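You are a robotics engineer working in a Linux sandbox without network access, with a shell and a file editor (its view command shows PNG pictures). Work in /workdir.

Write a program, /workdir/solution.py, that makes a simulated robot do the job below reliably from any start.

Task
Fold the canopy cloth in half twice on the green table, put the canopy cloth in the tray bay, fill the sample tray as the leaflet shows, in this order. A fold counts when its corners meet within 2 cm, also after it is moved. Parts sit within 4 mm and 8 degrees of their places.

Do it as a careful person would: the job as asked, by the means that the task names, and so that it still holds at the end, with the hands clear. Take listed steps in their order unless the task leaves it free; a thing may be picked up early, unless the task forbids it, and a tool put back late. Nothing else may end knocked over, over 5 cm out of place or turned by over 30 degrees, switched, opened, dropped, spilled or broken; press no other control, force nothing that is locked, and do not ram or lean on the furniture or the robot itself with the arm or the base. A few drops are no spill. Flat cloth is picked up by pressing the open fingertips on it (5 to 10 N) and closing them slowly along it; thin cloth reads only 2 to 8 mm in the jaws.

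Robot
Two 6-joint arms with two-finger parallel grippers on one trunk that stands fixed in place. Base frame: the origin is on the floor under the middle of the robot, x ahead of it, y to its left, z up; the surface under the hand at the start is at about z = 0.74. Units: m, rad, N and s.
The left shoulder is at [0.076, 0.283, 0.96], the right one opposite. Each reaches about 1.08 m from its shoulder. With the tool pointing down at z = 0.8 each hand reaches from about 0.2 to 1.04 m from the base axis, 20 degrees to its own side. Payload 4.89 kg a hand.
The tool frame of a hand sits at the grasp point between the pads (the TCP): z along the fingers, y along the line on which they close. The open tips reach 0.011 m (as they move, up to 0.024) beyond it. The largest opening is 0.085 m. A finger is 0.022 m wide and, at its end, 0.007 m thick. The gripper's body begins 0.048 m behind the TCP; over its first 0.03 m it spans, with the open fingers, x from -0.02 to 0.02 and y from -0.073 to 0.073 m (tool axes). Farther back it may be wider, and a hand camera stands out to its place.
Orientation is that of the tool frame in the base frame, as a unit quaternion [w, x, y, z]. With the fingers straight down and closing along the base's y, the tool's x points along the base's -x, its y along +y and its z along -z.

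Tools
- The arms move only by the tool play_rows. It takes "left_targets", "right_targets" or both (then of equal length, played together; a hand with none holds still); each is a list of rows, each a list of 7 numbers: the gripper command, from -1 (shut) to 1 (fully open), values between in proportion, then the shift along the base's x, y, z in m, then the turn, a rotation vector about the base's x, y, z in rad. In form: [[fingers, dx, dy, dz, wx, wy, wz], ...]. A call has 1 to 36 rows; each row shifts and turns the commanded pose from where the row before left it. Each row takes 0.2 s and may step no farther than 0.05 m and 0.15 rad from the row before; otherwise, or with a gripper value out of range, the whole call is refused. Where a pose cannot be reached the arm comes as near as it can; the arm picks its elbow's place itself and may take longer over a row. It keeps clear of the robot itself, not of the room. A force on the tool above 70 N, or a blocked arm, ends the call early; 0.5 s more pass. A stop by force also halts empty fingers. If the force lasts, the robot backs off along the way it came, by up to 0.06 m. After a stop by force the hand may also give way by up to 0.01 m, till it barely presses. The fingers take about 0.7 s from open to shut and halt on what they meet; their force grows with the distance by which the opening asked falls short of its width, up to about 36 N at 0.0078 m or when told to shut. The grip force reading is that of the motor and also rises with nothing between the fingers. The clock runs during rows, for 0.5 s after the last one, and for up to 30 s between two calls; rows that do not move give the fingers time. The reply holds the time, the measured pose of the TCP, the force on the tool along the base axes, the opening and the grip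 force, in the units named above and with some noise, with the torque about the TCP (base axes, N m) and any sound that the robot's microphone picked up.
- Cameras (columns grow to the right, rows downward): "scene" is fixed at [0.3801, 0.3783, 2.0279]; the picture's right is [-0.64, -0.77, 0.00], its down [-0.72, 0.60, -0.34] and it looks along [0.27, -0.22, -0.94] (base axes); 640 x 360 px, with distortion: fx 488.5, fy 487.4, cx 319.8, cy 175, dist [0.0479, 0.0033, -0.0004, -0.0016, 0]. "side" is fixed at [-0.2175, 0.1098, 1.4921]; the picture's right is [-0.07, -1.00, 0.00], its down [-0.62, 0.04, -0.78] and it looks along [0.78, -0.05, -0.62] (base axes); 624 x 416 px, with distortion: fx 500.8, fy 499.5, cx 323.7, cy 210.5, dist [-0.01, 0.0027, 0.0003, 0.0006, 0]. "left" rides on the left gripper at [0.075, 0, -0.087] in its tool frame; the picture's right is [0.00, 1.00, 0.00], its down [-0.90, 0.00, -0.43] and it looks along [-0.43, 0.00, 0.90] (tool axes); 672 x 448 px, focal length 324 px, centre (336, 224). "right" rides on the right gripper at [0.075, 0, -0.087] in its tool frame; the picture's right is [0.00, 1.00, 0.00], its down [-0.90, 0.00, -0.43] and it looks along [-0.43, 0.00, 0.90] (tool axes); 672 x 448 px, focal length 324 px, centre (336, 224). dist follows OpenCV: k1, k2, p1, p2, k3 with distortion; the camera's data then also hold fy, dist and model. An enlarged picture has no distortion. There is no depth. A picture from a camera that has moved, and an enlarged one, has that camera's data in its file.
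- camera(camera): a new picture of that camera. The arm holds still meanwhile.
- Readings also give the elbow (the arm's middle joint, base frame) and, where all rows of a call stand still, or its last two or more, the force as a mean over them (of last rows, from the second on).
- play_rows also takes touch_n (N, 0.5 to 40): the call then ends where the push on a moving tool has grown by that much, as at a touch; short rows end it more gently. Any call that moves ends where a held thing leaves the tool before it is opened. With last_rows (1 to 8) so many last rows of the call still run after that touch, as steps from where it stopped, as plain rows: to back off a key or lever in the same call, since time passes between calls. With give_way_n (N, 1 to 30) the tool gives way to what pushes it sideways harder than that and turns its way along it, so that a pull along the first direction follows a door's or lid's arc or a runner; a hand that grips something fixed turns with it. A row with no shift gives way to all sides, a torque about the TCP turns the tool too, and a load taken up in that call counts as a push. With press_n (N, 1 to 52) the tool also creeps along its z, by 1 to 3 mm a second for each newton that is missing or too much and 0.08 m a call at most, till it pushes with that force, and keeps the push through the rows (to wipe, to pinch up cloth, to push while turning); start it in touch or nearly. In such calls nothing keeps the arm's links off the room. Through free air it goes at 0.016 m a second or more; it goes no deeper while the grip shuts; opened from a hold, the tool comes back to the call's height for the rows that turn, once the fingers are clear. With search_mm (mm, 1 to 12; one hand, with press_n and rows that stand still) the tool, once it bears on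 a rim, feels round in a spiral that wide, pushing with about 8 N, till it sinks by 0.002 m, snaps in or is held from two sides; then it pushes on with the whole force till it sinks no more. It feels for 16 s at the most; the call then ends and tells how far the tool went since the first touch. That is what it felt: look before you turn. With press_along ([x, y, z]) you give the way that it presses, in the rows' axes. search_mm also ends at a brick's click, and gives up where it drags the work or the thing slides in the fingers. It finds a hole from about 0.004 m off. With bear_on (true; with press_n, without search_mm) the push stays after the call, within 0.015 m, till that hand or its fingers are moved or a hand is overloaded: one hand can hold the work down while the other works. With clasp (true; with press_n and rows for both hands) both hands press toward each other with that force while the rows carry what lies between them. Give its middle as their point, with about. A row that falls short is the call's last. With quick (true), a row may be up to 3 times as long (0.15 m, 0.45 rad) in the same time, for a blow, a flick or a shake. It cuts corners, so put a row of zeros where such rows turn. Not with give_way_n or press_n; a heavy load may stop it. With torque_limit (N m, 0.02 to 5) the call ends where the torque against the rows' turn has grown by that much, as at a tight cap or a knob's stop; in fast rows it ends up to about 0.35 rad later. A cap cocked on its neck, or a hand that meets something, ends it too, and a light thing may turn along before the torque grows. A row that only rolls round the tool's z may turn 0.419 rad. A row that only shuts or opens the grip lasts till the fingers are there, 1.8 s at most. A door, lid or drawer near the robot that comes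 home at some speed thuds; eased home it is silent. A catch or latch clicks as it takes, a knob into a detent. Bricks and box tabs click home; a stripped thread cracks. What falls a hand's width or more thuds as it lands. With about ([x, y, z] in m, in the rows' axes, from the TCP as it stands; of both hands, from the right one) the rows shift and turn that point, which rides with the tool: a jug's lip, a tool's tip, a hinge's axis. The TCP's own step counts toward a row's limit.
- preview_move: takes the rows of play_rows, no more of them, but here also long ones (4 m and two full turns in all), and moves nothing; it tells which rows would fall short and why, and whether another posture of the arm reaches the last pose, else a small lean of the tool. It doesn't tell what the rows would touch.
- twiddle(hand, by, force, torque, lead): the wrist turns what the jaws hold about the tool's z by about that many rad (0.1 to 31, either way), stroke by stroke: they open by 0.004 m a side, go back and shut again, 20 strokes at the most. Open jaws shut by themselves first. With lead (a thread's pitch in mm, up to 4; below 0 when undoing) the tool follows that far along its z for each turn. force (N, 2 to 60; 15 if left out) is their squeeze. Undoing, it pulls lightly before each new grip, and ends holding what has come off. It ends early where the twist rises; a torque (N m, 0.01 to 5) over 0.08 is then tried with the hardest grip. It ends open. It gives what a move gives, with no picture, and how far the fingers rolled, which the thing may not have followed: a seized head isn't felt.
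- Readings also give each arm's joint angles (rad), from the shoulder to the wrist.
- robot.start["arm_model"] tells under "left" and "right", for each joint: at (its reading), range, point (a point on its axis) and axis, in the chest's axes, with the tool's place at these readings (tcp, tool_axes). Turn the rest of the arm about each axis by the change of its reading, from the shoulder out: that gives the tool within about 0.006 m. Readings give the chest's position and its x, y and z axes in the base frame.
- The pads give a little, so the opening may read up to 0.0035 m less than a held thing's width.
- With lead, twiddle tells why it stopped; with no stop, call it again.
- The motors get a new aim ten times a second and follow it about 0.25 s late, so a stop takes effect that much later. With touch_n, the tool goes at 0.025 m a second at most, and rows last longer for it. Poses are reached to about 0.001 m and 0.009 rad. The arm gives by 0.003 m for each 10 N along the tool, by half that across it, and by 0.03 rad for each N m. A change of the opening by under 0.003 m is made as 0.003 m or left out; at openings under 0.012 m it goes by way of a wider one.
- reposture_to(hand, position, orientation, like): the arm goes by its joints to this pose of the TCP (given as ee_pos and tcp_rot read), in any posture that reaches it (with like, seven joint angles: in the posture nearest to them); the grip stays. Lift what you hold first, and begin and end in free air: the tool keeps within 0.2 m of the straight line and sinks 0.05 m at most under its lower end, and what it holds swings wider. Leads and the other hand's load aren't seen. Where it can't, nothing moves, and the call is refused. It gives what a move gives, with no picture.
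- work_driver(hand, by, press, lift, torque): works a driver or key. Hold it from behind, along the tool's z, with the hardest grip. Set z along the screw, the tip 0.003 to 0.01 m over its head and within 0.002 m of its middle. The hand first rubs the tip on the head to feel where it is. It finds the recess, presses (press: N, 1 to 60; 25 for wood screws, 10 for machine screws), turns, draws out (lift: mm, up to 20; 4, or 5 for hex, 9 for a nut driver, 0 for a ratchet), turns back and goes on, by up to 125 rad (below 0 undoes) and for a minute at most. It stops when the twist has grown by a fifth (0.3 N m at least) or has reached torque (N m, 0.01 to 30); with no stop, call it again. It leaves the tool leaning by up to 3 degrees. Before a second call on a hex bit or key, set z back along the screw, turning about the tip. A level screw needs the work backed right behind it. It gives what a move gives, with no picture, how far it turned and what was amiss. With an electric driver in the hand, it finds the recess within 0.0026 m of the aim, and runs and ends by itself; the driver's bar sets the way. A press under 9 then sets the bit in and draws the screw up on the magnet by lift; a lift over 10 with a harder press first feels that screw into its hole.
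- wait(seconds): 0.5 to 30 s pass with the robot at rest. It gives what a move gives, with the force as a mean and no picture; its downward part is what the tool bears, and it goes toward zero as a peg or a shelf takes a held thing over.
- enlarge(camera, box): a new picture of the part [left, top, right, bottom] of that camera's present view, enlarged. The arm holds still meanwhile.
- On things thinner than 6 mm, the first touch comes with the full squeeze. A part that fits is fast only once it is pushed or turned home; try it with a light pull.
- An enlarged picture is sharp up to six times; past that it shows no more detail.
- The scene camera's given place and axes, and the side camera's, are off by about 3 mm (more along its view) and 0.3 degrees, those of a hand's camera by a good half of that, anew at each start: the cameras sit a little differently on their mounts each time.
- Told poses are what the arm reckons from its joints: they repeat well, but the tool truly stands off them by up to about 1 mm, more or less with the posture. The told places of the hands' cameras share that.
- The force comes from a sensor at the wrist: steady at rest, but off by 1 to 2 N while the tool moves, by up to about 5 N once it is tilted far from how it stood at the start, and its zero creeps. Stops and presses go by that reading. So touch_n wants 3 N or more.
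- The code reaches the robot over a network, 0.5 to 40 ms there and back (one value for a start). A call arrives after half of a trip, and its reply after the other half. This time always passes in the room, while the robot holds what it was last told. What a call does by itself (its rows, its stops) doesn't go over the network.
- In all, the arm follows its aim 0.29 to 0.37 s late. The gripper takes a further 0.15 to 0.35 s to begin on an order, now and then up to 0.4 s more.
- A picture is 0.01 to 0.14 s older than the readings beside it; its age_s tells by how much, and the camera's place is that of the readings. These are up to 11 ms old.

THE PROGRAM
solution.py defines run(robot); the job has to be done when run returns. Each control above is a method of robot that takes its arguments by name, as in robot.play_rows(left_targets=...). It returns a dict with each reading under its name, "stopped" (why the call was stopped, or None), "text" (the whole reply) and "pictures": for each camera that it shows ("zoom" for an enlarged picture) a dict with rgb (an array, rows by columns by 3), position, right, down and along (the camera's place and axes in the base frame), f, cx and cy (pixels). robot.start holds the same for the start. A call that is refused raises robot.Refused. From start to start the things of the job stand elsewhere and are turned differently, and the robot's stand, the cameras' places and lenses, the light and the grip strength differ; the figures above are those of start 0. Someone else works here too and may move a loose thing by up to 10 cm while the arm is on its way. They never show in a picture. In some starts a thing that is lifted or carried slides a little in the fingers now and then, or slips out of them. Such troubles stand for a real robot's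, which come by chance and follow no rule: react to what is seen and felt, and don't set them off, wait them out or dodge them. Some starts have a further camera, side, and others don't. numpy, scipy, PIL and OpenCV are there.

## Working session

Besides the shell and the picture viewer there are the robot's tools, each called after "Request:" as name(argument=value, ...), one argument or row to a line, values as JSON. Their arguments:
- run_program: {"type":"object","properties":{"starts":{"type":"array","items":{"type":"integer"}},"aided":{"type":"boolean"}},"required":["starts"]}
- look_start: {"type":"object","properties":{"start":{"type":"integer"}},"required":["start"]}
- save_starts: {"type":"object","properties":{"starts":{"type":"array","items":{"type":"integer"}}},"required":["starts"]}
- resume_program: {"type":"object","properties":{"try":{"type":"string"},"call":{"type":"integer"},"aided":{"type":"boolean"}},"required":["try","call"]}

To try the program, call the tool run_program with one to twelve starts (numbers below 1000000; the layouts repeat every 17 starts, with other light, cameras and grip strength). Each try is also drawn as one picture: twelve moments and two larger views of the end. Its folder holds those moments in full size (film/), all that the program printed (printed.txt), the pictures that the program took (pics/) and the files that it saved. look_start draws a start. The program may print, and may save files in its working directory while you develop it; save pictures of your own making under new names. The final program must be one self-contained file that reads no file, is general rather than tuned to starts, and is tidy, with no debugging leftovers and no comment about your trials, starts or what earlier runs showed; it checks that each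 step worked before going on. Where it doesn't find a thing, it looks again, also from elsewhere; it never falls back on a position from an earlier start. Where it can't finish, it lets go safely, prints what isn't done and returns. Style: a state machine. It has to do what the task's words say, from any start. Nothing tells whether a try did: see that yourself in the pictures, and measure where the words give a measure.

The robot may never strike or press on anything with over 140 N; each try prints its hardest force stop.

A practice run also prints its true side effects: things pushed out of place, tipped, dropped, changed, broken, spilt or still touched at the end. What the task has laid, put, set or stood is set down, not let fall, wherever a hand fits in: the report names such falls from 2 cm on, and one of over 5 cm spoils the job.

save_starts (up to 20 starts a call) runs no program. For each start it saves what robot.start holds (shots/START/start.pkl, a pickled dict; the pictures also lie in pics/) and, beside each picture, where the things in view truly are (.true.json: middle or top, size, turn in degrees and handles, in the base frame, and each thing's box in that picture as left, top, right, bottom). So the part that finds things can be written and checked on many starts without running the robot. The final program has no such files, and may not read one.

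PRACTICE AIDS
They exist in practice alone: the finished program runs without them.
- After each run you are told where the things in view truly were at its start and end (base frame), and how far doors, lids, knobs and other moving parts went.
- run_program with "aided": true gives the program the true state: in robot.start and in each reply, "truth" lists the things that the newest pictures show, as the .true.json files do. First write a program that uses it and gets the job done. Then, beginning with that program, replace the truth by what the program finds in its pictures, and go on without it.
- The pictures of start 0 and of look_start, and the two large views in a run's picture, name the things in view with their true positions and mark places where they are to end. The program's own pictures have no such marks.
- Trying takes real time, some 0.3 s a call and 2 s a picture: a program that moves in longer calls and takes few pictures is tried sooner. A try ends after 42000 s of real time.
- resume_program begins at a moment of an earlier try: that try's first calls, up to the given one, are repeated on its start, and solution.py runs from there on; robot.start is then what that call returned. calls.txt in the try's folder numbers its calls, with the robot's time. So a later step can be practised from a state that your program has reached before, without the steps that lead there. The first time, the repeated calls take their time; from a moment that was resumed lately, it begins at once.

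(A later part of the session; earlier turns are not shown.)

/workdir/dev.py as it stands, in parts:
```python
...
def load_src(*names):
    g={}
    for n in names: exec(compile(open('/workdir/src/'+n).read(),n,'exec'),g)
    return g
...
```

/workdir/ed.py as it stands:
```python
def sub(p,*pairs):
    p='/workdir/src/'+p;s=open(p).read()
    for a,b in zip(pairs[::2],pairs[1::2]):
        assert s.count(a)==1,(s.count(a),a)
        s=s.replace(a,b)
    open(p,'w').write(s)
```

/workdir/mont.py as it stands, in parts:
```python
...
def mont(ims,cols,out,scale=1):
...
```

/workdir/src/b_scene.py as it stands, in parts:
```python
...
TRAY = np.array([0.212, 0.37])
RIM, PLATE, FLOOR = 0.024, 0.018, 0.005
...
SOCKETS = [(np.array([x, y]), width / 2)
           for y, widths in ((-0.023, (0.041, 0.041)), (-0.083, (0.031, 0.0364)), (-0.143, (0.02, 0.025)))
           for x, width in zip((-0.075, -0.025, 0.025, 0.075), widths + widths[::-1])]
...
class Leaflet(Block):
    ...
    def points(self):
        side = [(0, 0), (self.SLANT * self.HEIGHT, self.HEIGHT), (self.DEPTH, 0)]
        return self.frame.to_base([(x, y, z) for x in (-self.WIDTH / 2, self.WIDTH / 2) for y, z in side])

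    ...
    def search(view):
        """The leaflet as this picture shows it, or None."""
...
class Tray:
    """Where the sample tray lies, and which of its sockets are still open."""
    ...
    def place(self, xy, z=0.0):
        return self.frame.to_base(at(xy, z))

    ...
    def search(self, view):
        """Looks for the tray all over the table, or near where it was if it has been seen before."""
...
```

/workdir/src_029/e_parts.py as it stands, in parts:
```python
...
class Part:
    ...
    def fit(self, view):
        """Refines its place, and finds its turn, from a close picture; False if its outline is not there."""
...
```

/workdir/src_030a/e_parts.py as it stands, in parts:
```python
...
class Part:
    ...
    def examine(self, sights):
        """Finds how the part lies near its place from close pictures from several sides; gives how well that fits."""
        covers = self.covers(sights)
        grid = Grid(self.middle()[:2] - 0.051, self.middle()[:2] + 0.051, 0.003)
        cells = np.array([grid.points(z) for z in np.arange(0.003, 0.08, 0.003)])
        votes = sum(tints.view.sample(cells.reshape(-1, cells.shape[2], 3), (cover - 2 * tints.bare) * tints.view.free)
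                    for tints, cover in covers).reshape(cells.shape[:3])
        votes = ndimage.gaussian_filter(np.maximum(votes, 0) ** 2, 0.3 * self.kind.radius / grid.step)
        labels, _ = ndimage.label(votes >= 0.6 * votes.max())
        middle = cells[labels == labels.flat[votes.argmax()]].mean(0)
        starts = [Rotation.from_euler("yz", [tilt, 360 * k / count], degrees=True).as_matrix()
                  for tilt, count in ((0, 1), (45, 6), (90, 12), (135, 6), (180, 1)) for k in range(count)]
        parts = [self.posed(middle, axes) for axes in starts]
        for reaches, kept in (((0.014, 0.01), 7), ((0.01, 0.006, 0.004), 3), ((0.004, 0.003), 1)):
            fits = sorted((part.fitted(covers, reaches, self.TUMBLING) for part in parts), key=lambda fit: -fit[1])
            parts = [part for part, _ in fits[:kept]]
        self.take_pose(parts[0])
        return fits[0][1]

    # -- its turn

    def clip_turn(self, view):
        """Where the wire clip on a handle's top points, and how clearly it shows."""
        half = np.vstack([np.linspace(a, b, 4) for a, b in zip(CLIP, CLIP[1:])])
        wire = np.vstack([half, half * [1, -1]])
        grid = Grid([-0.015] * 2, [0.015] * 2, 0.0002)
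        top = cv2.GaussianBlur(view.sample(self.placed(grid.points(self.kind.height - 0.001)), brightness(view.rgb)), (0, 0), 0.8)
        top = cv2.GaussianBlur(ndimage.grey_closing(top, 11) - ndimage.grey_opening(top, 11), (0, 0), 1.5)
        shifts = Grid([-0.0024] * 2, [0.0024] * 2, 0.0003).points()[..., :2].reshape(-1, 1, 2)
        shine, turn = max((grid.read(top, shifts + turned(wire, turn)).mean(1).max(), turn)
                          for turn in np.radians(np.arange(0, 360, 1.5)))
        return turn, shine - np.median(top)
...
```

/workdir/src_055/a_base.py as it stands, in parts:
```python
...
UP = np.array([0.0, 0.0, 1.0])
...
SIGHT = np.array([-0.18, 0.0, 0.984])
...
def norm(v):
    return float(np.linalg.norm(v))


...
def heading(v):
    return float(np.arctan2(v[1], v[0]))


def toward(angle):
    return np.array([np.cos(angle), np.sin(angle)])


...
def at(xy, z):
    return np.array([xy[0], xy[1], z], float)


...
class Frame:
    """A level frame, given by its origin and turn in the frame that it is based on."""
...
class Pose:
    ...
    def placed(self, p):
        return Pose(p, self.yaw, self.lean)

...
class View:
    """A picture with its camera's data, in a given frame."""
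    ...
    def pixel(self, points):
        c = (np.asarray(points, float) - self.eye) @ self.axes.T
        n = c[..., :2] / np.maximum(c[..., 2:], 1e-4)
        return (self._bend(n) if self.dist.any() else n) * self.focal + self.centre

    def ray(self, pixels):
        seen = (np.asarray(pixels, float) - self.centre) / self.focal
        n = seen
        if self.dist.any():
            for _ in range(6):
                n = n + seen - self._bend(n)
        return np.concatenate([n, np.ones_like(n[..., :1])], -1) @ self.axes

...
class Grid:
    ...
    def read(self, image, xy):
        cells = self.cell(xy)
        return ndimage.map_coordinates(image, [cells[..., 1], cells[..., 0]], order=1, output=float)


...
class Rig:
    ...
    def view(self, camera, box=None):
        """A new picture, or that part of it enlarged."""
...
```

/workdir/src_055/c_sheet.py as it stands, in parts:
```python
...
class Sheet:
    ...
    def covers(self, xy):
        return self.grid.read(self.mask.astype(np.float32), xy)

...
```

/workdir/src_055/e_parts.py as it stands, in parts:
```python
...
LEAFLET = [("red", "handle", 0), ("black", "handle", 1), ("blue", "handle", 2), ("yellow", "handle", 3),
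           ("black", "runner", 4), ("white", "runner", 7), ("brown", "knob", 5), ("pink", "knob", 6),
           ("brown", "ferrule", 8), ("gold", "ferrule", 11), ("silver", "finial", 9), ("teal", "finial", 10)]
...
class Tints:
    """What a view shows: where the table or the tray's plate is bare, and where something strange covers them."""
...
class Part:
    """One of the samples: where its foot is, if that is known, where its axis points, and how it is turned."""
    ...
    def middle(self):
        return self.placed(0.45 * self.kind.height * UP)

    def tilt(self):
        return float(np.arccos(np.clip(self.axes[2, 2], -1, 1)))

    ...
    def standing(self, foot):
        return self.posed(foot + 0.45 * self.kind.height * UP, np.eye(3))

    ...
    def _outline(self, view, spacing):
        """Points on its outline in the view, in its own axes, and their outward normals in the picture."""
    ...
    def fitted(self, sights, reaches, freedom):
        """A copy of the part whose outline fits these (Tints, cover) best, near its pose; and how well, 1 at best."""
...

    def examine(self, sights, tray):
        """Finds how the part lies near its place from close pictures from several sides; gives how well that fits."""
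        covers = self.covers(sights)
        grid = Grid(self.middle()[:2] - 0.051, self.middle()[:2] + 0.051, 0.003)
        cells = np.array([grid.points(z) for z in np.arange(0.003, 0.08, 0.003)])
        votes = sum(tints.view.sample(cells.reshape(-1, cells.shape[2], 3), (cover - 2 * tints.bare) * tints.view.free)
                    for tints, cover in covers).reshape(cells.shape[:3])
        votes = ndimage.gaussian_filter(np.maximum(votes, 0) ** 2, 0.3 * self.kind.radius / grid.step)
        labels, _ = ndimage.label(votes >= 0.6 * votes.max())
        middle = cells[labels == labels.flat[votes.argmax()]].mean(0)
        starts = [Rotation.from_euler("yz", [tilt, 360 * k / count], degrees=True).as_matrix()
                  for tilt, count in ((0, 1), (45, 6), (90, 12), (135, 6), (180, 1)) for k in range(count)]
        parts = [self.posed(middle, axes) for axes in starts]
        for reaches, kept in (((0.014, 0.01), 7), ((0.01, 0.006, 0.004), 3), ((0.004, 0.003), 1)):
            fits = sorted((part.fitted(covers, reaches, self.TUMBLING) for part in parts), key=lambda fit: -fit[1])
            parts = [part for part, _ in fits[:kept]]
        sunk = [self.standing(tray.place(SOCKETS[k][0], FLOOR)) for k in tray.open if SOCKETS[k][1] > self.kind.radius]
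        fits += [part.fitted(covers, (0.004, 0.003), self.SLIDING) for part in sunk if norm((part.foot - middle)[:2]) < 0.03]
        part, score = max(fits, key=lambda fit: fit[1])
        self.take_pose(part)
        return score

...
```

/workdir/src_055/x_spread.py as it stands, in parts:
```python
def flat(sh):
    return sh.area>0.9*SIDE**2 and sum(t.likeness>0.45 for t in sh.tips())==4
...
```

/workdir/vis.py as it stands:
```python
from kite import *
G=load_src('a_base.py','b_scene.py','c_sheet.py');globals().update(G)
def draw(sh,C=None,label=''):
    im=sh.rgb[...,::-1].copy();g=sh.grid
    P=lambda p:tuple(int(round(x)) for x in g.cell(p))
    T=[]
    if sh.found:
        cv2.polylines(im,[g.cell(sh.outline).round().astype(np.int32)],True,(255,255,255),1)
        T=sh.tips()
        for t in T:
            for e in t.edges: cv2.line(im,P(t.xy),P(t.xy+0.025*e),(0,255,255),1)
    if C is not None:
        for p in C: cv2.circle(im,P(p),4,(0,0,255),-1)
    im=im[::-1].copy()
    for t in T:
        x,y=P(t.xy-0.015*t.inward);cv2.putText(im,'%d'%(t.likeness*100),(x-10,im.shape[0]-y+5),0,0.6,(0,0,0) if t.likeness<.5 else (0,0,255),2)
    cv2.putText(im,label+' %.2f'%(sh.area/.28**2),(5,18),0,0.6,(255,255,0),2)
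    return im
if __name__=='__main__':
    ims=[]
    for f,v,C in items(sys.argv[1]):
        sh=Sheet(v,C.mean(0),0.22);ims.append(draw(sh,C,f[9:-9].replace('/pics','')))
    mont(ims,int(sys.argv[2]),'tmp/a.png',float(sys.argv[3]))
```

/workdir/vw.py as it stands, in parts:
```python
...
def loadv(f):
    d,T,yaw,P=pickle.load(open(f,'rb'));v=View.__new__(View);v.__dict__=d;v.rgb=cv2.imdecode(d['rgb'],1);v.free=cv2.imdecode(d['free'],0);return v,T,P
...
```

```bash
cd /workdir; sed -n 712,750p runs/056_start934/notes.txt | cut -c1-260; ls runs/056_start934/view_5[4-7]*; cat vw.py
```

```text
542 1097 STATE pick_part 
543 1099 r [ 526. -144.  128.] F[ 1. -1. -1.] w32.9 []
544 1100 r [ 525. -144.   57.] F[ 1. -1. -1.] w32.9 []
545 1102 r [ 526. -144.   29.] F[ 1. -0. -0.] w32.9 ['touch_n']
546 1103 r [ 526. -144.   28.] F[ 0. -1.  0.] w22.8 []
546 1103 PICK black runner True w22.8
546 1103 STATE carry_part 
546 1103 WAY 0.1s 30 [[526, -144, 71], [479, -172, 71], [432, -200, 71], [384, -224, 71], [329, -220, 95], [274, -215, 89], [220, -210, 89], [166, -200, 89]]
547 1104 r [ 526. -144.   48.] F[ 1. -0. -1.] w22.8 []
548 1108 r [ 152. -197.   66.] F[ 2. -1. -1.] w22.8 []
548 1108 STATE seat_part 
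549 1108 TRAY True [ 226.7 -114.4    0. ] -0.07 true [ 761.8 -539.2 -740. ]
549 1108 HELD black runner [ 152.2 -197.1   60.1] turn20
550 1109 r [ 152. -197.   63.] F[ 1. -1. -1.] w22.8 []
551 1111 r [ 151. -198.   45.] F[ 1. -0.  0.] w22.8 ['touch_n']
552 1114 r [ 151. -197.   44.] F[1. 1. 7.] w22.8 ['press_along', 'press_n', 'give_way_n']
553 1124 r [ 152. -197.   35.] F[1. 0. 0.] w22.8 ['press_along', 'press_n', 'search_mm']
553 1124   ! the right tool went since the first touch: [-0.0008, -0.0006, -0.0089]
553 1124   ! stopped in row 4 (right hand): it sank and bears again, or is held from two sides; the commanded pose is now the measured one
553 1124 INSERT black runner True [0.7 0.6 2. ]
554 1125 r [ 152. -197.   35.] F[ 2. -0. -0.] w27.2 []
555 1127 r [ 152. -197.   66.] F[ 2. -1. -1.] w27.2 []
556 1128 r [ 152. -197.  135.] F[ 1. -0. -1.] w27.2 []
556 1128 STATE check_seat 
557 1129 r [ 152. -197.  134.] F[ 1.  0. -0.] w27.2 []
559 1129 SIGHT black runner False 0.22 [ 157.6 -195.8   27.5] [ 158. -196.    5.]
559 1129 TRAY True [ 225.1 -124.1    0. ] 1.0 true [ 761.8 -539.2 -740. ]
559 1129 STATE next_part 
559 1129 STATE examine_part 
560 1131 r [ 135. -240.  165.] F[ 1.  0. -0.] w85.1 []
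563 1136 r [ 208. -204.  166.] F[ 1. -1. -0.] w85.1 []
566 1140 r [ 145. -147.  164.] F[ 2. -0. -1.] w85.1 []
568 1140 EXAMINE black runner True 0.27 [ 151.8 -203.7   27.5] turn2 [ 152. -204.    5.] [0. 0. 1.]
568 1140 STATE count_part 
568 1140 STATE next_part 
568 1140 STATE sight_part 
568 1140 PLAN white runner 0.2s [5.02  0.    0.04  0.012 0.022 0.032] [4.73 0.  ] seat tilt0
569 1144 r [ 401. -282.  128.] F[ 1. -0. -0.] w31.9 []
571 1144 SIGHT white runner True 0.63 [ 401.2 -282.5   22.5] turn13 [ 401. -282.    0.]
runs/056_start934/view_541_right.pkl
runs/056_start934/view_542_right.pkl
runs/056_start934/view_549_right.pkl
runs/056_start934/view_558_right.pkl
runs/056_start934/view_559_right.pkl
runs/056_start934/view_561_right.pkl
runs/056_start934/view_562_right.pkl
runs/056_start934/view_564_right.pkl
runs/056_start934/view_565_right.pkl
runs/056_start934/view_567_right.pkl
runs/056_start934/view_568_right.pkl
runs/056_start934/view_570_right.pkl
runs/056_start934/view_571_right.pkl
runs/056_start934/view_578_right.pkl
# vw.py cols scale file... : crops of saved views around the cloth, truth corners numbered
from vis import *
def loadv(f):
    d,T,yaw,P=pickle.load(open(f,'rb'));v=View.__new__(View);v.__dict__=d;v.rgb=cv2.imdecode(d['rgb'],1);v.free=cv2.imdecode(d['free'],0);return v,T,P
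if __name__=='__main__':
    ims=[]
    for f in sys.argv[3:]:
        v,T,P=loadv(f);im=v.rgb[...,::-1].copy()
        if 'canopy cloth' in T and 'own_corners' in T['canopy cloth']:
            for k,p in enumerate(v.pixel(T['canopy cloth']['own_corners'])):
                p=tuple(int(x) for x in p);cv2.circle(im,p,3,(0,0,255),1);cv2.putText(im,str(k),(p[0]+5,p[1]),0,0.5,(0,255,255),1)
        cv2.putText(im,f.split('runs/')[-1][:-4],(5,18),0,0.55,(255,255,0),1);ims.append(im)
    mont(ims,int(sys.argv[1]),'tmp/a.png',float(sys.argv[2]))
```

```bash
cd /workdir; R=runs/056_start934; python vw.py 3 0.9 $R/view_549_right.pkl $R/view_558_right.pkl $R/view_559_right.pkl $R/view_562_right.pkl $R/view_565_right.pkl $R/view_568_right.pkl; for s in 930 931 932 933 934 935 936 937 938 939 940 941; do echo $s $(grep -c "search_mm" runs/056_start$s/notes.txt) $(grep -c "give_way_n" runs/056_start$s/notes.txt); done
```

```text
930 0 0
931 0 0
932 1 2
933 2 2
934 1 1
935 0 1
936 1 4
937 2 4
938 0 0
939 0 0
940 0 2
941 0 0
```

View /workdir/tmp/a.png

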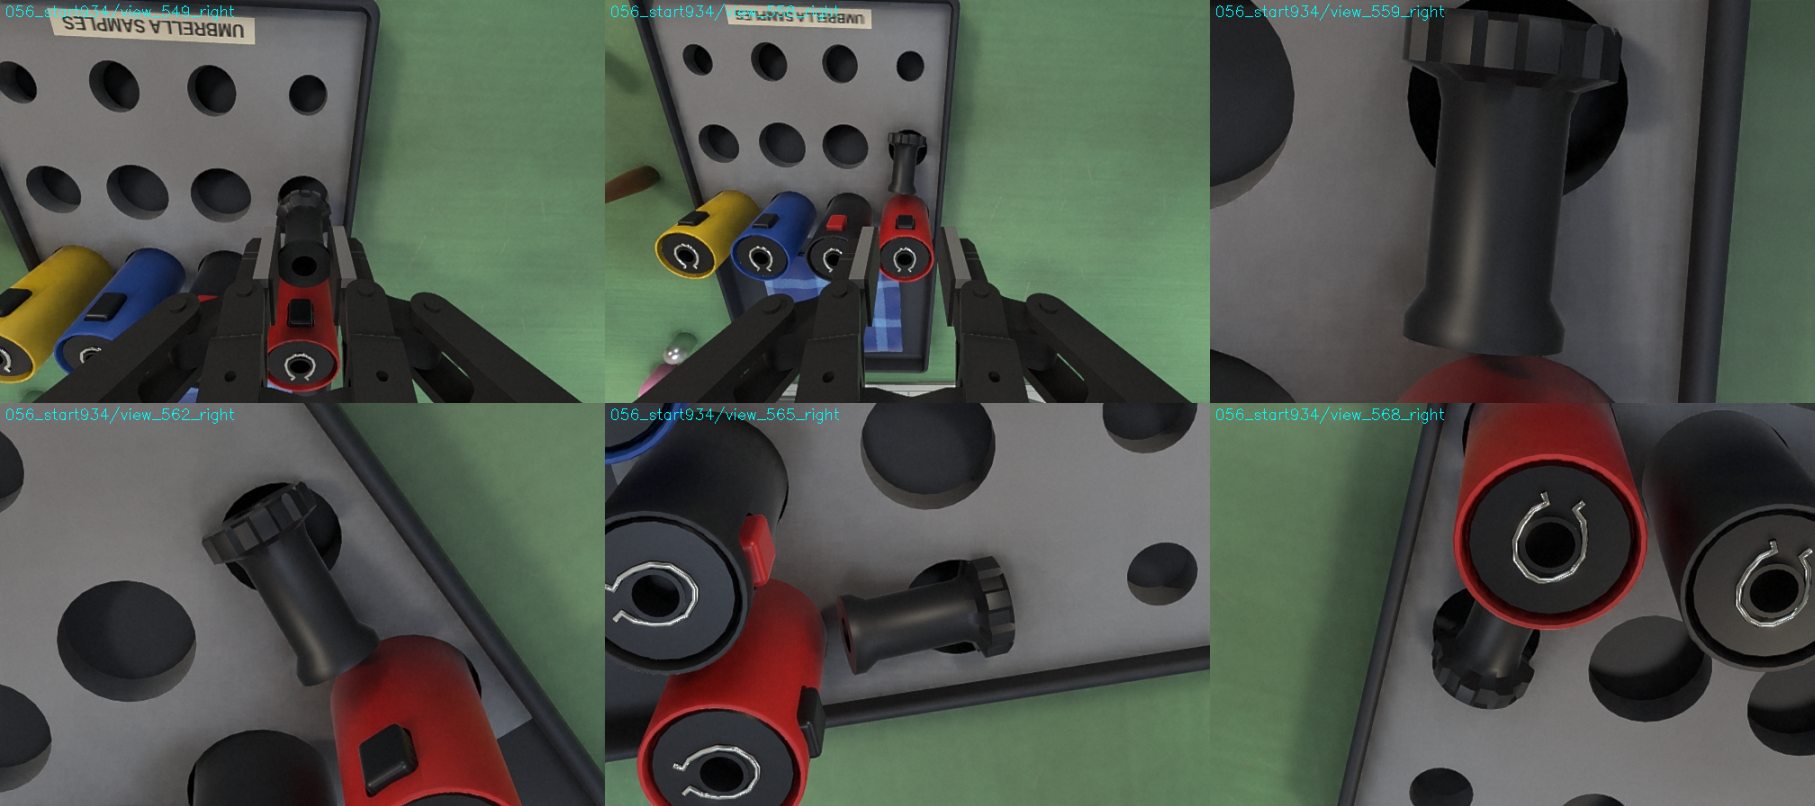

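```bash
cd /workdir; cat t58.py; cat > t60.py <<'EOF'
import glob,re,numpy as np,collections
for f in sorted(glob.glob('runs/05[56]_start*/notes.txt')):
    L=open(f).read().split('\n')
    for i,l in enumerate(L):
        if ' HELD ' in l:
            j=i+1
            while j<len(L) and ' INSERT ' not in L[j]: j+=1
            seg=L[i:j+1]
            if any('press_n' in s for s in seg):
                t0=[s for s in L[:i] if ' TRAY ' in s][-1]; t1=[s for s in L[j:] if ' TRAY ' in s][0]
                g=lambda t:np.array([float(x) for x in re.search(r'\[(.*?)\]',t).group(1).split()])
                sg=[s for s in L[j:] if ' SIGHT ' in s][0]
                print(f[5:17][-3:],' '.join(l.split()[3:5]),'|',' '.join(re.search(r'r (\[.*?\])',s).group(1).replace(' ','').replace('.',' ') for s in seg if ' r [' in s),'|',L[j].split(' ',5)[5],'tray',(g(t1)-g(t0))[:2].round(1),' '.join(sg.split()[5:7]))
EOF
python t60.py
```

```text
# re-examine the knob of 919 with the right mount
from vw import *
globals().update(load_src('a_base.py','b_scene.py','c_sheet.py','d_cloth.py','e_parts.py'))
import glob
def lv(n):
    d=loadv('runs/055_start919/view_%03d_right.pkl'%n)[0];v=View.__new__(View);v.__dict__=d.__dict__;return v.remounted(np.array([1.5,0.2,-5.6,.9,-.4,.1])/1000)
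tr=Tray();tr.frame=Frame([.2,-.111,0],np.radians(-4))
ns=sorted(int(f.split('view_')[1].split('_')[0]) for f in glob.glob('runs/055_start919/view_*_right.pkl'))
ims=[]
for l in open('runs/055_start919/notes.txt'):
    if 'EXAMINE' not in l: continue
    n=int(l.split()[0]);k=[m for m in ns if m<=n][-5::2];S=[Tints(lv(m),tr) for m in k]
    p=Part('brown','knob',5);c=np.array([float(x) for x in l.split('[')[1].split(']')[0].split()])/1000;p.foot=at(c,0)
    sc=p.examine(S,tr);print(n,k,round(sc,2),(p.middle()*1000).round(1),round(np.degrees(p.tilt())),round(np.degrees(heading(p.axes[:,2]))),'low',round(p.points()[:,2].min()*1000,1))
    for t in S:
        im=t.view.rgb[...,::-1].copy()
        for q in t.view.pixel(p.placed(p._outline(t.view,8)[0])): cv2.circle(im,tuple(int(x) for x in q),2,(0,0,255),-1)
        ims.append(im)
mont(ims[:24],6,'tmp/a.png',.42)
919 red handle | [140 -133 91 ] [140 -133 72 ] [140 -133 72 ] [144 -132 60 ] | True [ 3.6  1.1 -0.5] tray [0.2 1.8] True 0.83
919 black handle | [190 -132 90 ] [190 -131 73 ] [190 -131 73 ] [193 -132 60 ] | True [ 3.2 -0.8  0.2] tray [1.5 1.7] True 0.70
919 blue handle | [241 -131 91 ] [241 -131 72 ] [241 -131 72 ] [244 -132 60 ] | True [ 2.8 -1.4 -0. ] tray [2.  2.1] True 0.81
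919 yellow handle | [292 -132 91 ] [291 -132 70 ] [292 -132 60 ] | True [ 0.1 -0.1 -0.3] tray [2.9 3.5] True 0.70
919 black runner | [138 -190 63 ] [138 -190 45 ] [137 -190 45 ] [134 -186 43 ] | False [-4.   3.8 10.3] tray [0. 0.] True 0.09
919 black runner | [131 -189 63 ] [130 -189 45 ] [130 -189 45 ] [128 -184 43 ] | False [-1.8  5.2  9.8] tray [-6.  -0.1] True 0.11
919 black runner | [123 -188 62 ] [123 -188 45 ] [123 -188 45 ] [119 -184 44 ] | False [-4.4  4.5 10.8] tray [0. 0.] True 0.10
919 black runner | [123 -188 64 ] [123 -188 38 ] [123 -188 38 ] [127 -191 38 ] | False [ 4.1 -2.1  4.6] tray [0.4 0.1] True 0.46
919 black runner | [122 -186 62 ] [122 -187 45 ] [122 -187 45 ] [117 -184 42 ] | False [-4.4  3.   9.4] tray [0. 0.] True 0.10
919 black runner | [121 -187 63 ] [122 -187 45 ] [122 -187 45 ] [119 -189 33 ] | True [-2.5 -1.8  0.4] tray [-5.4 -3.3] True 0.71
921 red handle | [149 -138 90 ] [149 -138 72 ] [149 -138 65 ] [148 -144 60 ] | True [-2.  -5.4  0.3] tray [-1.5 -7.4] True 0.37
921 black handle | [197 -145 90 ] [198 -146 71 ] [198 -146 61 ] | True [0.2 0.5 0.6] tray [0.5 0.3] True 0.51
921 yellow handle | [299 -145 91 ] [298 -146 70 ] [298 -146 60 ] | True [-0.4  0.  -0. ] tray [-0.6  0.2] True 0.80
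921 white runner | [298 -206 64 ] [298 -206 44 ] [298 -206 33 ] | True [ 0.1 -0.2  0.3] tray [0.5 0.4] True 0.76
922 brown ferrule | [155 -264 45 ] [155 -264 27 ] [155 -263 22 ] | True [-0.   0.5  7.1] tray [ 2.6 -0.4] True 0.79
923 black handle | [197 -150 90 ] [197 -149 70 ] [198 -149 60 ] | True [ 0.5 -0.1  0.2] tray [-0.2  0.1] True 0.63
924 red handle | [146 -143 90 ] [146 -143 71 ] [146 -142 60 ] | True [-0.1  0.7  0.1] tray [0. 0.] True 0.71
924 white runner | [296 -204 63 ] [296 -203 44 ] [296 -204 33 ] | True [ 0.4  0.1 -0. ] tray [-0.3  0.5] True 0.70
925 gold ferrule | [296 -256 45 ] [296 -257 30 ] [296 -256 30 ] [294 -262 30 ] | False [-2.3 -5.5 16.4] tray [-0.7 -4.8] True 0.54
926 red handle | [147 -136 90 ] [147 -137 71 ] [147 -137 61 ] | True [-0.5 -0.2  0.9] tray [ 0.  -0.1] True 0.72
926 teal finial | [247 -257 43 ] [247 -257 24 ] [247 -258 18 ] | True [-0.4 -0.3  5.8] tray [-0.5  0.1] True 0.86
928 yellow handle | [292 -136 90 ] [293 -136 71 ] [293 -137 64 ] [291 -142 60 ] | True [-1.7 -5.7 -0.3] tray [ 1.2 -0.9] True 0.72
929 black handle | [204 -136 89 ] [203 -138 72 ] [203 -138 72 ] [203 -136 61 ] | True [-0.5  0.6  0.7] tray [ 1.2 -0.3] True 0.51
929 silver finial | [204 -258 43 ] [204 -258 24 ] [204 -258 24 ] [204 -257 18 ] | True [-0.1  0.9  6.4] tray [0. 0.] True 0.49
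932 yellow handle | [298 -140 91 ] [298 -139 70 ] [298 -139 60 ] | True [-0.1  0.8 -0. ] tray [-0.2 -0.1] True 0.74
932 black runner | [148 -198 63 ] [148 -199 44 ] [147 -198 44 ] [144 -192 33 ] | True [-3.6  6.6  0.2] tray [-3.6 -8.5] False 0.21
933 black handle | [198 -136 90 ] [198 -136 65 ] [198 -136 65 ] [197 -142 64 ] | False [-1.6 -5.4  4.5] tray [-0.6 -3.9] True 0.53
933 brown knob | [197 -202 46 ] [198 -203 26 ] [197 -201 23 ] [198 -200 17 ] | True [-0.1  1.1  2.4] tray [ 0.6 -0.6] True 0.61
934 black runner | [152 -197 63 ] [151 -198 45 ] [151 -197 44 ] [152 -197 35 ] | True [0.7 0.6 2. ] tray [-1.6 -9.7] False 0.22
935 pink knob | [248 -200 45 ] [250 -200 25 ] [250 -200 18 ] | True [0.5 0.2 3. ] tray [ 0.4 -0.2] True 0.89
936 red handle | [145 -137 91 ] [145 -138 66 ] [145 -137 66 ] [142 -143 66 ] | False [-3.  -5.1  6.2] tray [-2.5 -4.7] True 0.60
936 white runner | [292 -203 63 ] [291 -203 44 ] [291 -204 33 ] | True [-0.1 -0.1  0.2] tray [-0.3  0.4] True 0.73
936 brown ferrule | [141 -262 44 ] [141 -262 25 ] [140 -262 18 ] | True [-0.6  0.1  4.4] tray [-0.1  0.1] True 0.61
936 gold ferrule | [290 -263 44 ] [290 -263 25 ] [290 -263 18 ] | True [-0.5  0.   4. ] tray [0.6 1. ] True 0.63
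937 black handle | [200 -141 89 ] [199 -141 64 ] [199 -141 64 ] [197 -146 64 ] | False [-2.3 -4.5  3.8] tray [-1.3 -6.2] True 0.53
937 yellow handle | [297 -149 91 ] [298 -148 64 ] [297 -148 64 ] [296 -154 64 ] | False [-1.  -5.1  3.8] tray [-2.9 -5.5] True 0.67
937 yellow handle | [294 -155 90 ] [294 -154 71 ] [294 -154 60 ] | True [-0.1  0.5 -0.2] tray [-0.1 -0.1] True 0.71
937 white runner | [292 -214 63 ] [292 -215 44 ] [292 -215 34 ] | True [ 0.2 -0.5  0.6] tray [-0.3  0. ] True 0.74
940 brown knob | [199 -196 44 ] [199 -196 25 ] [199 -196 17 ] | True [0.3 0.  2.1] tray [-0.3 -0.2] True 0.61
940 teal finial | [248 -256 43 ] [248 -256 23 ] [248 -256 18 ] | True [-0.5  0.1  5.8] tray [-0.2 -0.3] True 0.89
```

```bash
cd /workdir; cat > t61.py <<'EOF'
from vw import *
import glob,re
globals().update(load_src('a_base.py','b_scene.py','c_sheet.py','d_cloth.py','e_parts.py'))
def cases(pat='runs/05[56]_start*/notes.txt'):
  for f in sorted(glob.glob(pat)):
    L=open(f).read().split('\n')
    for i,l in enumerate(L):
        if ' HELD ' in l:
            j=i+1
            while j<len(L) and ' INSERT ' not in L[j]: j+=1
            seg=L[i:j+1]
            g=lambda t:np.array([float(x) for x in re.search(r'\[(.*?)\]',t).group(1).split()])
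            t0=[s for s in L[:i] if ' TRAY ' in s][-1]
            zs=[g(s)[2] for s in seg if ' r [' in s]
            yield dict(run=f[:-10],n=int(l.split()[0]),name=' '.join(l.split()[3:5]),mid=g(l)/1000,zs=zs,tray=(g(t0)/1000,float(t0.split(']')[1].split()[0])),early=zs[1]-zs[-1]+g(L[j])[2])
if __name__=='__main__':
    C=list(cases());ims=[]
    for s,name in ((934,'black runner'),(932,'black runner'),(930,'black runner'),(931,'black runner'),(933,'black handle'),(937,'black handle'),(930,'black handle'),(929,'black handle'),(925,'gold ferrule'),(930,'gold ferrule'),(928,'yellow handle'),(930,'yellow handle')):
        c=[c for c in C if c['run'].endswith(str(s)) and c['name']==name][0]
        v=loadv(c['run']+'/view_%03d_right.pkl'%c['n'])[0];p=Part(*name.split(),0);p.foot=c['mid']-p.kind.height/2*UP
        im=v.rgb[...,::-1].copy();im=cv2.resize(np.uint8(255*(im/255)**.6),None,fx=2,fy=2)
        for q in v.pixel(p.placed(p._outline(v,5)[0])): cv2.circle(im,tuple(int(2*x+1) for x in q),1,(0,0,255),-1)
        im=im[300:820,500:840].copy();cv2.putText(im,'%d %s %.0f'%(s,name,c['early']),(5,18),0,.6,(255,255,0),1);ims.append(im)
    mont(ims,6,'tmp/a.png',.9)
EOF
python t61.py
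```

```text
(no output)
```

View /workdir/tmp/a.png

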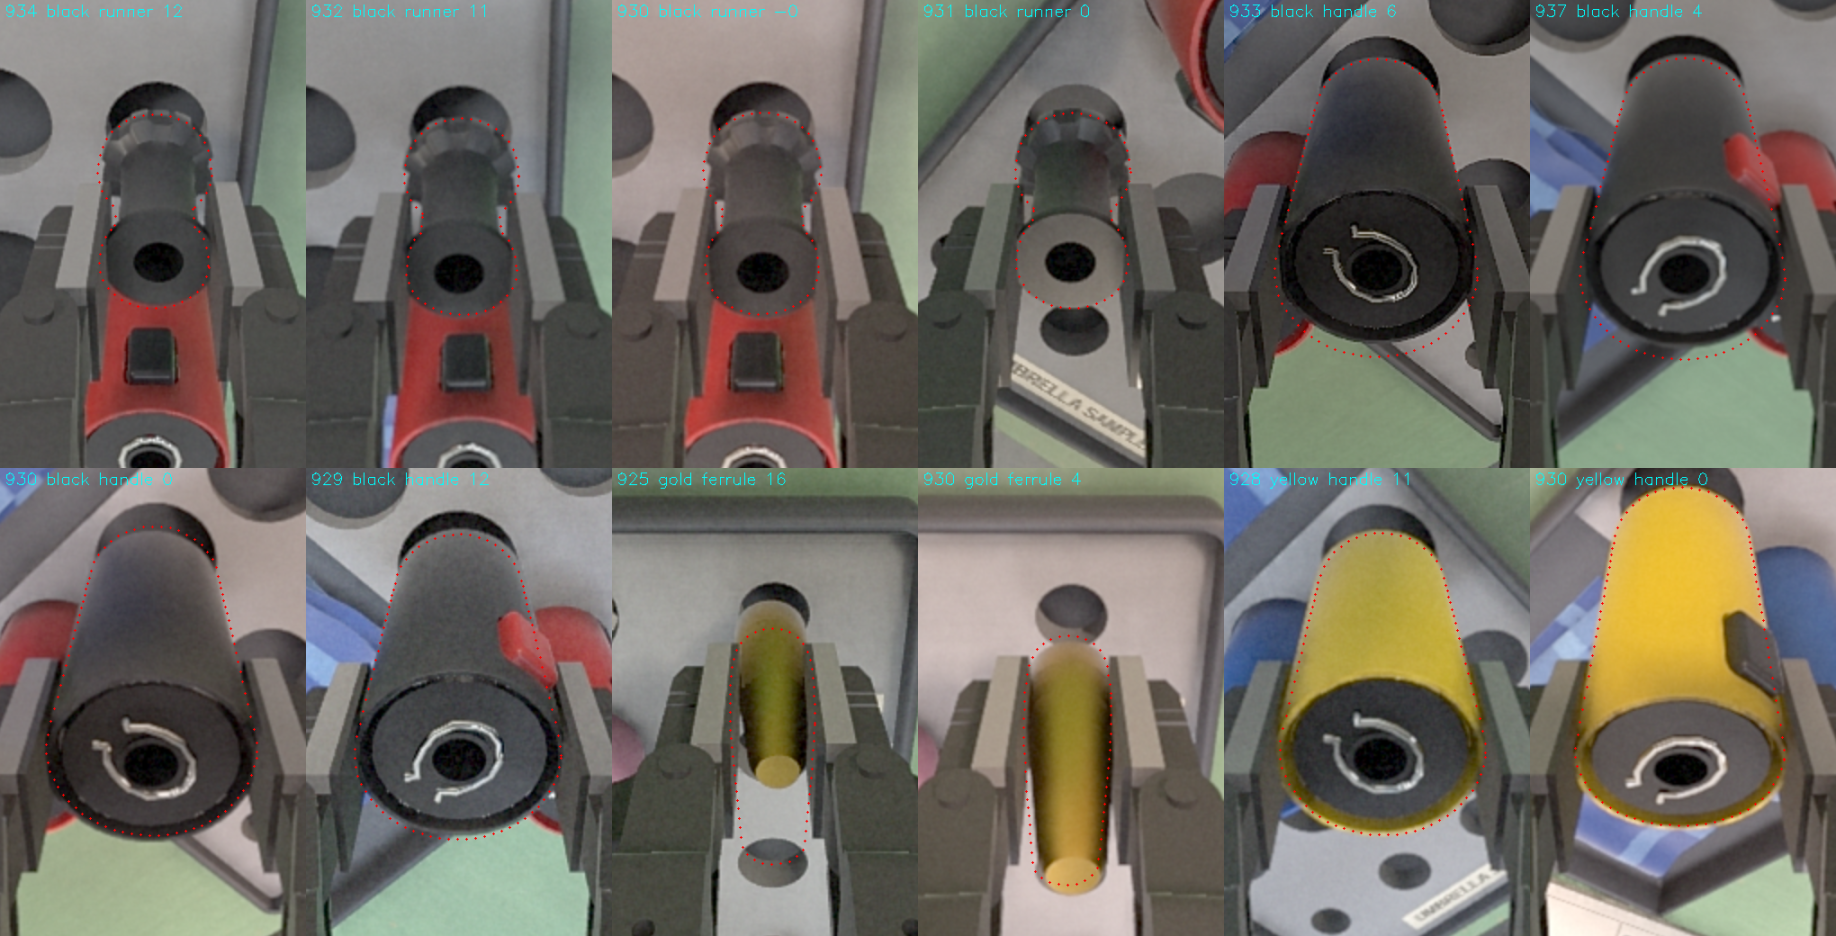

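```bash
cd /workdir; cat > t62.py <<'EOF'
# re-run every examine of the given runs offline
from vw import *
globals().update(load_src('a_base.py','b_scene.py','c_sheet.py','d_cloth.py','e_parts.py'))
import glob,re,time
g=lambda t,k=0:np.array([float(x) for x in re.findall(r'\[(.*?)\]',t)[k].split()])
def lv(run,n):
    d=loadv(run+'/view_%03d_right.pkl'%n)[0];v=View.__new__(View);v.__dict__=d.__dict__;return v
def cases(pat):
  for f in sorted(glob.glob('runs/%s/notes.txt'%pat)):
    run=f[:-10];L=open(f).read().split('\n')
    ns=sorted(int(f.split('view_')[1].split('_')[0]) for f in glob.glob(run+'/view_*_right.pkl'))
    for i,l in enumerate(L):
        if ' EXAMINE ' not in l: continue
        t0=[s for s in L[:i] if ' TRAY ' in s or ' TRACK ' in s][-1]
        tr=Tray();tr.frame=Frame(g(t0)/1000,np.radians(float(t0.split(']')[1].split()[0])))
        done=sum('count_part' in s for s in L[:i]);P=[Part(*s) for s in LEAFLET]
        for p in P[:done]: p.foot=tr.place(SOCKETS[p.socket][0],FLOOR);tr.open.discard(p.socket)
        n=int(l.split()[0]);n0=int([s for s in L[:i] if 'STATE examine_part' in s][-1].split()[0]);k=[m for m in ns if n0<m<=n][1:6:2]
        V=[lv(run,m) for m in k];Tints(lv(run,k[0]-1),tr)
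        S=[Tints(v,tr,P[:done]) for v in V];p=P[done]
        A=np.zeros((3,3));b=np.zeros(3)
        for v in V:
            r=v.ray(np.array([v.width/2,v.height/2]));r=r/norm(r);M=np.eye(3)-np.outer(r,r);A+=M;b+=M@v.eye
        p.foot=np.linalg.solve(A,b)-.45*p.kind.height*UP
        yield run,l,p,S,tr
if __name__=='__main__':
  ims=[]
  for run,l,p,S,tr in cases(sys.argv[1]):
    t=time.process_time();sc=p.examine(S,tr);print(run[-3:],l.split()[0],p.name,' '.join(l.split()[5:7]),'->',round(sc,2),(p.middle()*1000).round(1),'tilt',round(np.degrees(p.tilt())),'head',round(np.degrees(heading(p.axes[:,2]))),'low',round(p.points()[:,2].min()*1000,1),'%.1fs'%(time.process_time()-t))
    for t,cov in p.covers(S):
        im=t.view.rgb[...,::-1].copy();im=np.uint8(255*(im/255)**.7)
        for q in t.view.pixel(p.placed(p._outline(t.view,8)[0])): cv2.circle(im,tuple(int(x) for x in q),3,(0,0,255),-1)
        ims.append(im)
        if len(sys.argv)>3: ims.append(np.uint8(255*np.dstack([t.view.free*.5,t.bare,cov])))
  mont(ims[:48],6,'tmp/a.png',float(sys.argv[2]))
EOF
python t62.py '056_start93[24]' .42 c
```

```text
932 402 black runner True 0.39 -> 0.68 [ 143.6 -204.3   30.6] tilt 30 head 95 low 6.1 0.6s
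932 422 black runner True 0.73 -> 0.73 [423.8 -91.4  22. ] tilt 0 head 50 low 1.7 0.6s
934 568 black runner True 0.27 -> 0.27 [ 152.1 -203.6   25.2] tilt 0 head 0 low 5.0 0.6s
```

View /workdir/tmp/a.png

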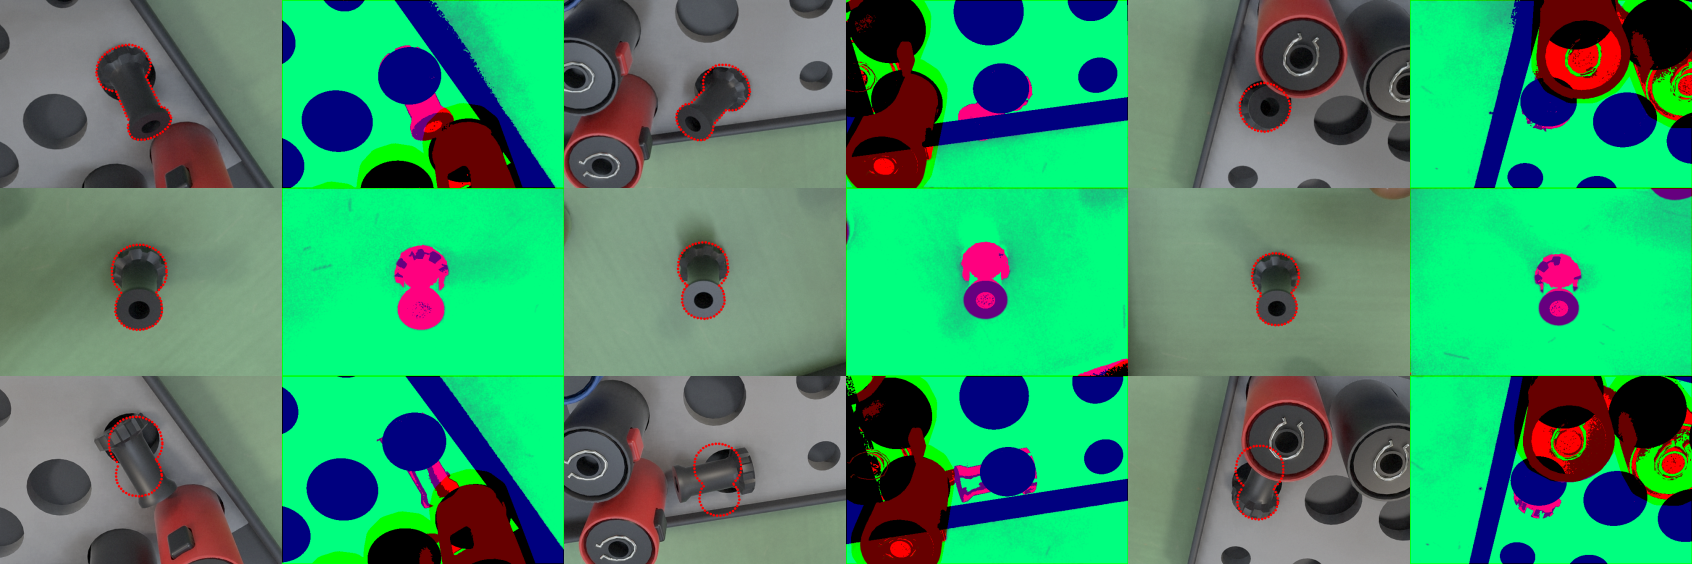

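```bash
cd /workdir; cp -r src src_056; python - <<'EOF'
from ed import sub
sub('e_parts.py','''    def examine(self, sights, tray):
        """Finds how the part lies near its place from close pictures from several sides; gives how well that fits."""
        covers = self.covers(sights)
        grid''','''    def _likely_middle(self, covers):
        """The point near its place on which the pictures agree best that the part is there."""
        grid''',
'''        middle = cells[labels == labels.flat[votes.argmax()]].mean(0)
        starts =''','''        return cells[labels == labels.flat[votes.argmax()]].mean(0)

    def _tumbled(self, covers, middle):
        """The best fit in any attitude near this middle."""
        starts =''',
'''        sunk = [self.standing(tray.place(SOCKETS[k][0], FLOOR)) for k in tray.open if SOCKETS[k][1] > self.kind.radius]
        fits += [part.fitted(covers, (0.004, 0.003), self.SLIDING) for part in sunk if norm((part.foot - middle)[:2]) < 0.03]
        part, score = max(fits, key=lambda fit: fit[1])
''','''        return fits[0]

    def examine(self, sights, tray):
        """Finds how the part lies near its place from close pictures from several sides; gives how well that fits."""
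        covers = self.covers(sights)
        sunk = [self.standing(tray.place(SOCKETS[k][0], FLOOR)) for k in tray.open if SOCKETS[k][1] > self.kind.radius]
        fits = [part.fitted(covers, (0.004, 0.003), self.SLIDING) for part in sunk if norm((part.foot - self.middle())[:2]) < 0.03]
        around = [self.middle() + at(0.015 * toward(k * np.pi / 3), 0) for k in range(6)]
        for middle in [self._likely_middle(covers), self.middle(), *around]:
            fits.append(self._tumbled(covers, middle))
            part, score = max(fits, key=lambda fit: fit[1])
            if score > 0.6:
                break
''')
EOF
python t62.py '056_start93[24]' .42; cp tmp/a.png tmp/b.png; python t62.py '056_start9[34][0135-9]' .3; python t62.py '055_start92*' .3
```

```text
932 402 black runner True 0.39 -> 0.68 [ 143.6 -204.3   30.6] tilt 30 head 95 low 6.1 0.5s
932 422 black runner True 0.73 -> 0.73 [423.8 -91.4  22. ] tilt 0 head 50 low 1.7 0.5s
934 568 black runner True 0.27 -> 0.61 [ 153.7 -202.6   24.5] tilt 74 head 87 low 5.1 1.1s
931 710 red handle True 0.31 -> 0.69 [  40.3 -184.    43.5] tilt 180 head -172 low 0.6 1.0s
933 262 red handle True 0.90 -> 0.9 [ 169.  -173.7   37.9] tilt 90 head 75 low 17.5 0.6s
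933 286 red handle True 0.80 -> 0.8 [502.   31.   20.6] tilt 90 head -58 low 0.5 0.5s
933 306 red handle True 0.67 -> 0.67 [499.7  48.6  37. ] tilt 0 head -61 low 1.9 0.5s
933 356 black handle True 0.64 -> 0.65 [459.2  99.3  42.6] tilt 180 head 178 low -0.4 0.5s
933 432 blue handle True 0.83 -> 0.83 [ 259.1 -152.7   36.9] tilt 90 head 179 low 16.8 0.6s
933 456 blue handle True 0.79 -> 0.79 [ 418.4 -129.    20.1] tilt 90 head -39 low -0.2 0.6s
933 476 blue handle True 0.29 -> 0.61 [ 419.8 -131.1   42.9] tilt 180 head -25 low -0.1 1.0s
933 656 silver finial True 0.31 -> 0.31 [ 512.2 -230.6   13.8] tilt 6 head -62 low -0.8 2.1s
935 507 red handle True 0.72 -> 0.72 [452.7   3.1  37.4] tilt 0 head -95 low 2.2 0.5s
936 219 red handle True 0.33 -> 0.76 [512.4 139.6  43.6] tilt 180 head 143 low 0.7 0.9s
936 463 silver finial True 0.49 -> 0.49 [ 342.7 -170.    11.6] tilt 90 head -164 low -0.4 2.1s
936 484 silver finial True 0.46 -> 0.46 [ 398.7 -190.4   11.3] tilt 90 head -35 low -0.7 2.0s
936 505 silver finial True 0.36 -> 0.36 [ 399.1 -189.2   13.6] tilt 5 head -21 low -0.9 2.0s
940 501 black handle True 0.66 -> 0.66 [530.2 160.3  42.8] tilt 180 head 116 low -0.1 0.4s
922 294 blue handle True 0.34 -> 0.67 [ 558.2 -116.8   42.8] tilt 180 head 4 low -0.1 0.9s
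923 375 red handle True 0.35 -> 0.73 [505.1  -4.2  43.4] tilt 180 head 7 low 0.4 0.9s
925 667 white runner True 0.72 -> 0.7 [ 375.6 -305.6   14.5] tilt 95 head -75 low 0.8 0.4s
925 688 white runner True 0.73 -> 0.73 [ 439.9 -188.7   21. ] tilt 0 head -160 low 0.7 0.4s
925 821 silver finial True 0.33 -> 0.34 [ 505.8 -239.2   13. ] tilt 4 head -34 low -1.2 2.0s
927 365 black handle True 0.64 -> 0.65 [371.   61.3  43.1] tilt 180 head 1 low 0.1 0.5s
928 424 red handle True 0.78 -> 0.78 [205.8  14.9  27.8] tilt 90 head -21 low 7.5 0.5s
928 448 red handle True 0.80 -> 0.8 [ 419.8 -109.6   20. ] tilt 90 head -113 low -0.2 0.5s
928 468 red handle True 0.75 -> 0.75 [ 418.2 -109.9   37.3] tilt 0 head -130 low 2.2 0.5s
929 726 brown ferrule True 0.65 -> 0.64 [321.9 147.   24.2] tilt 1 head -83 low -0.7 0.3s
```

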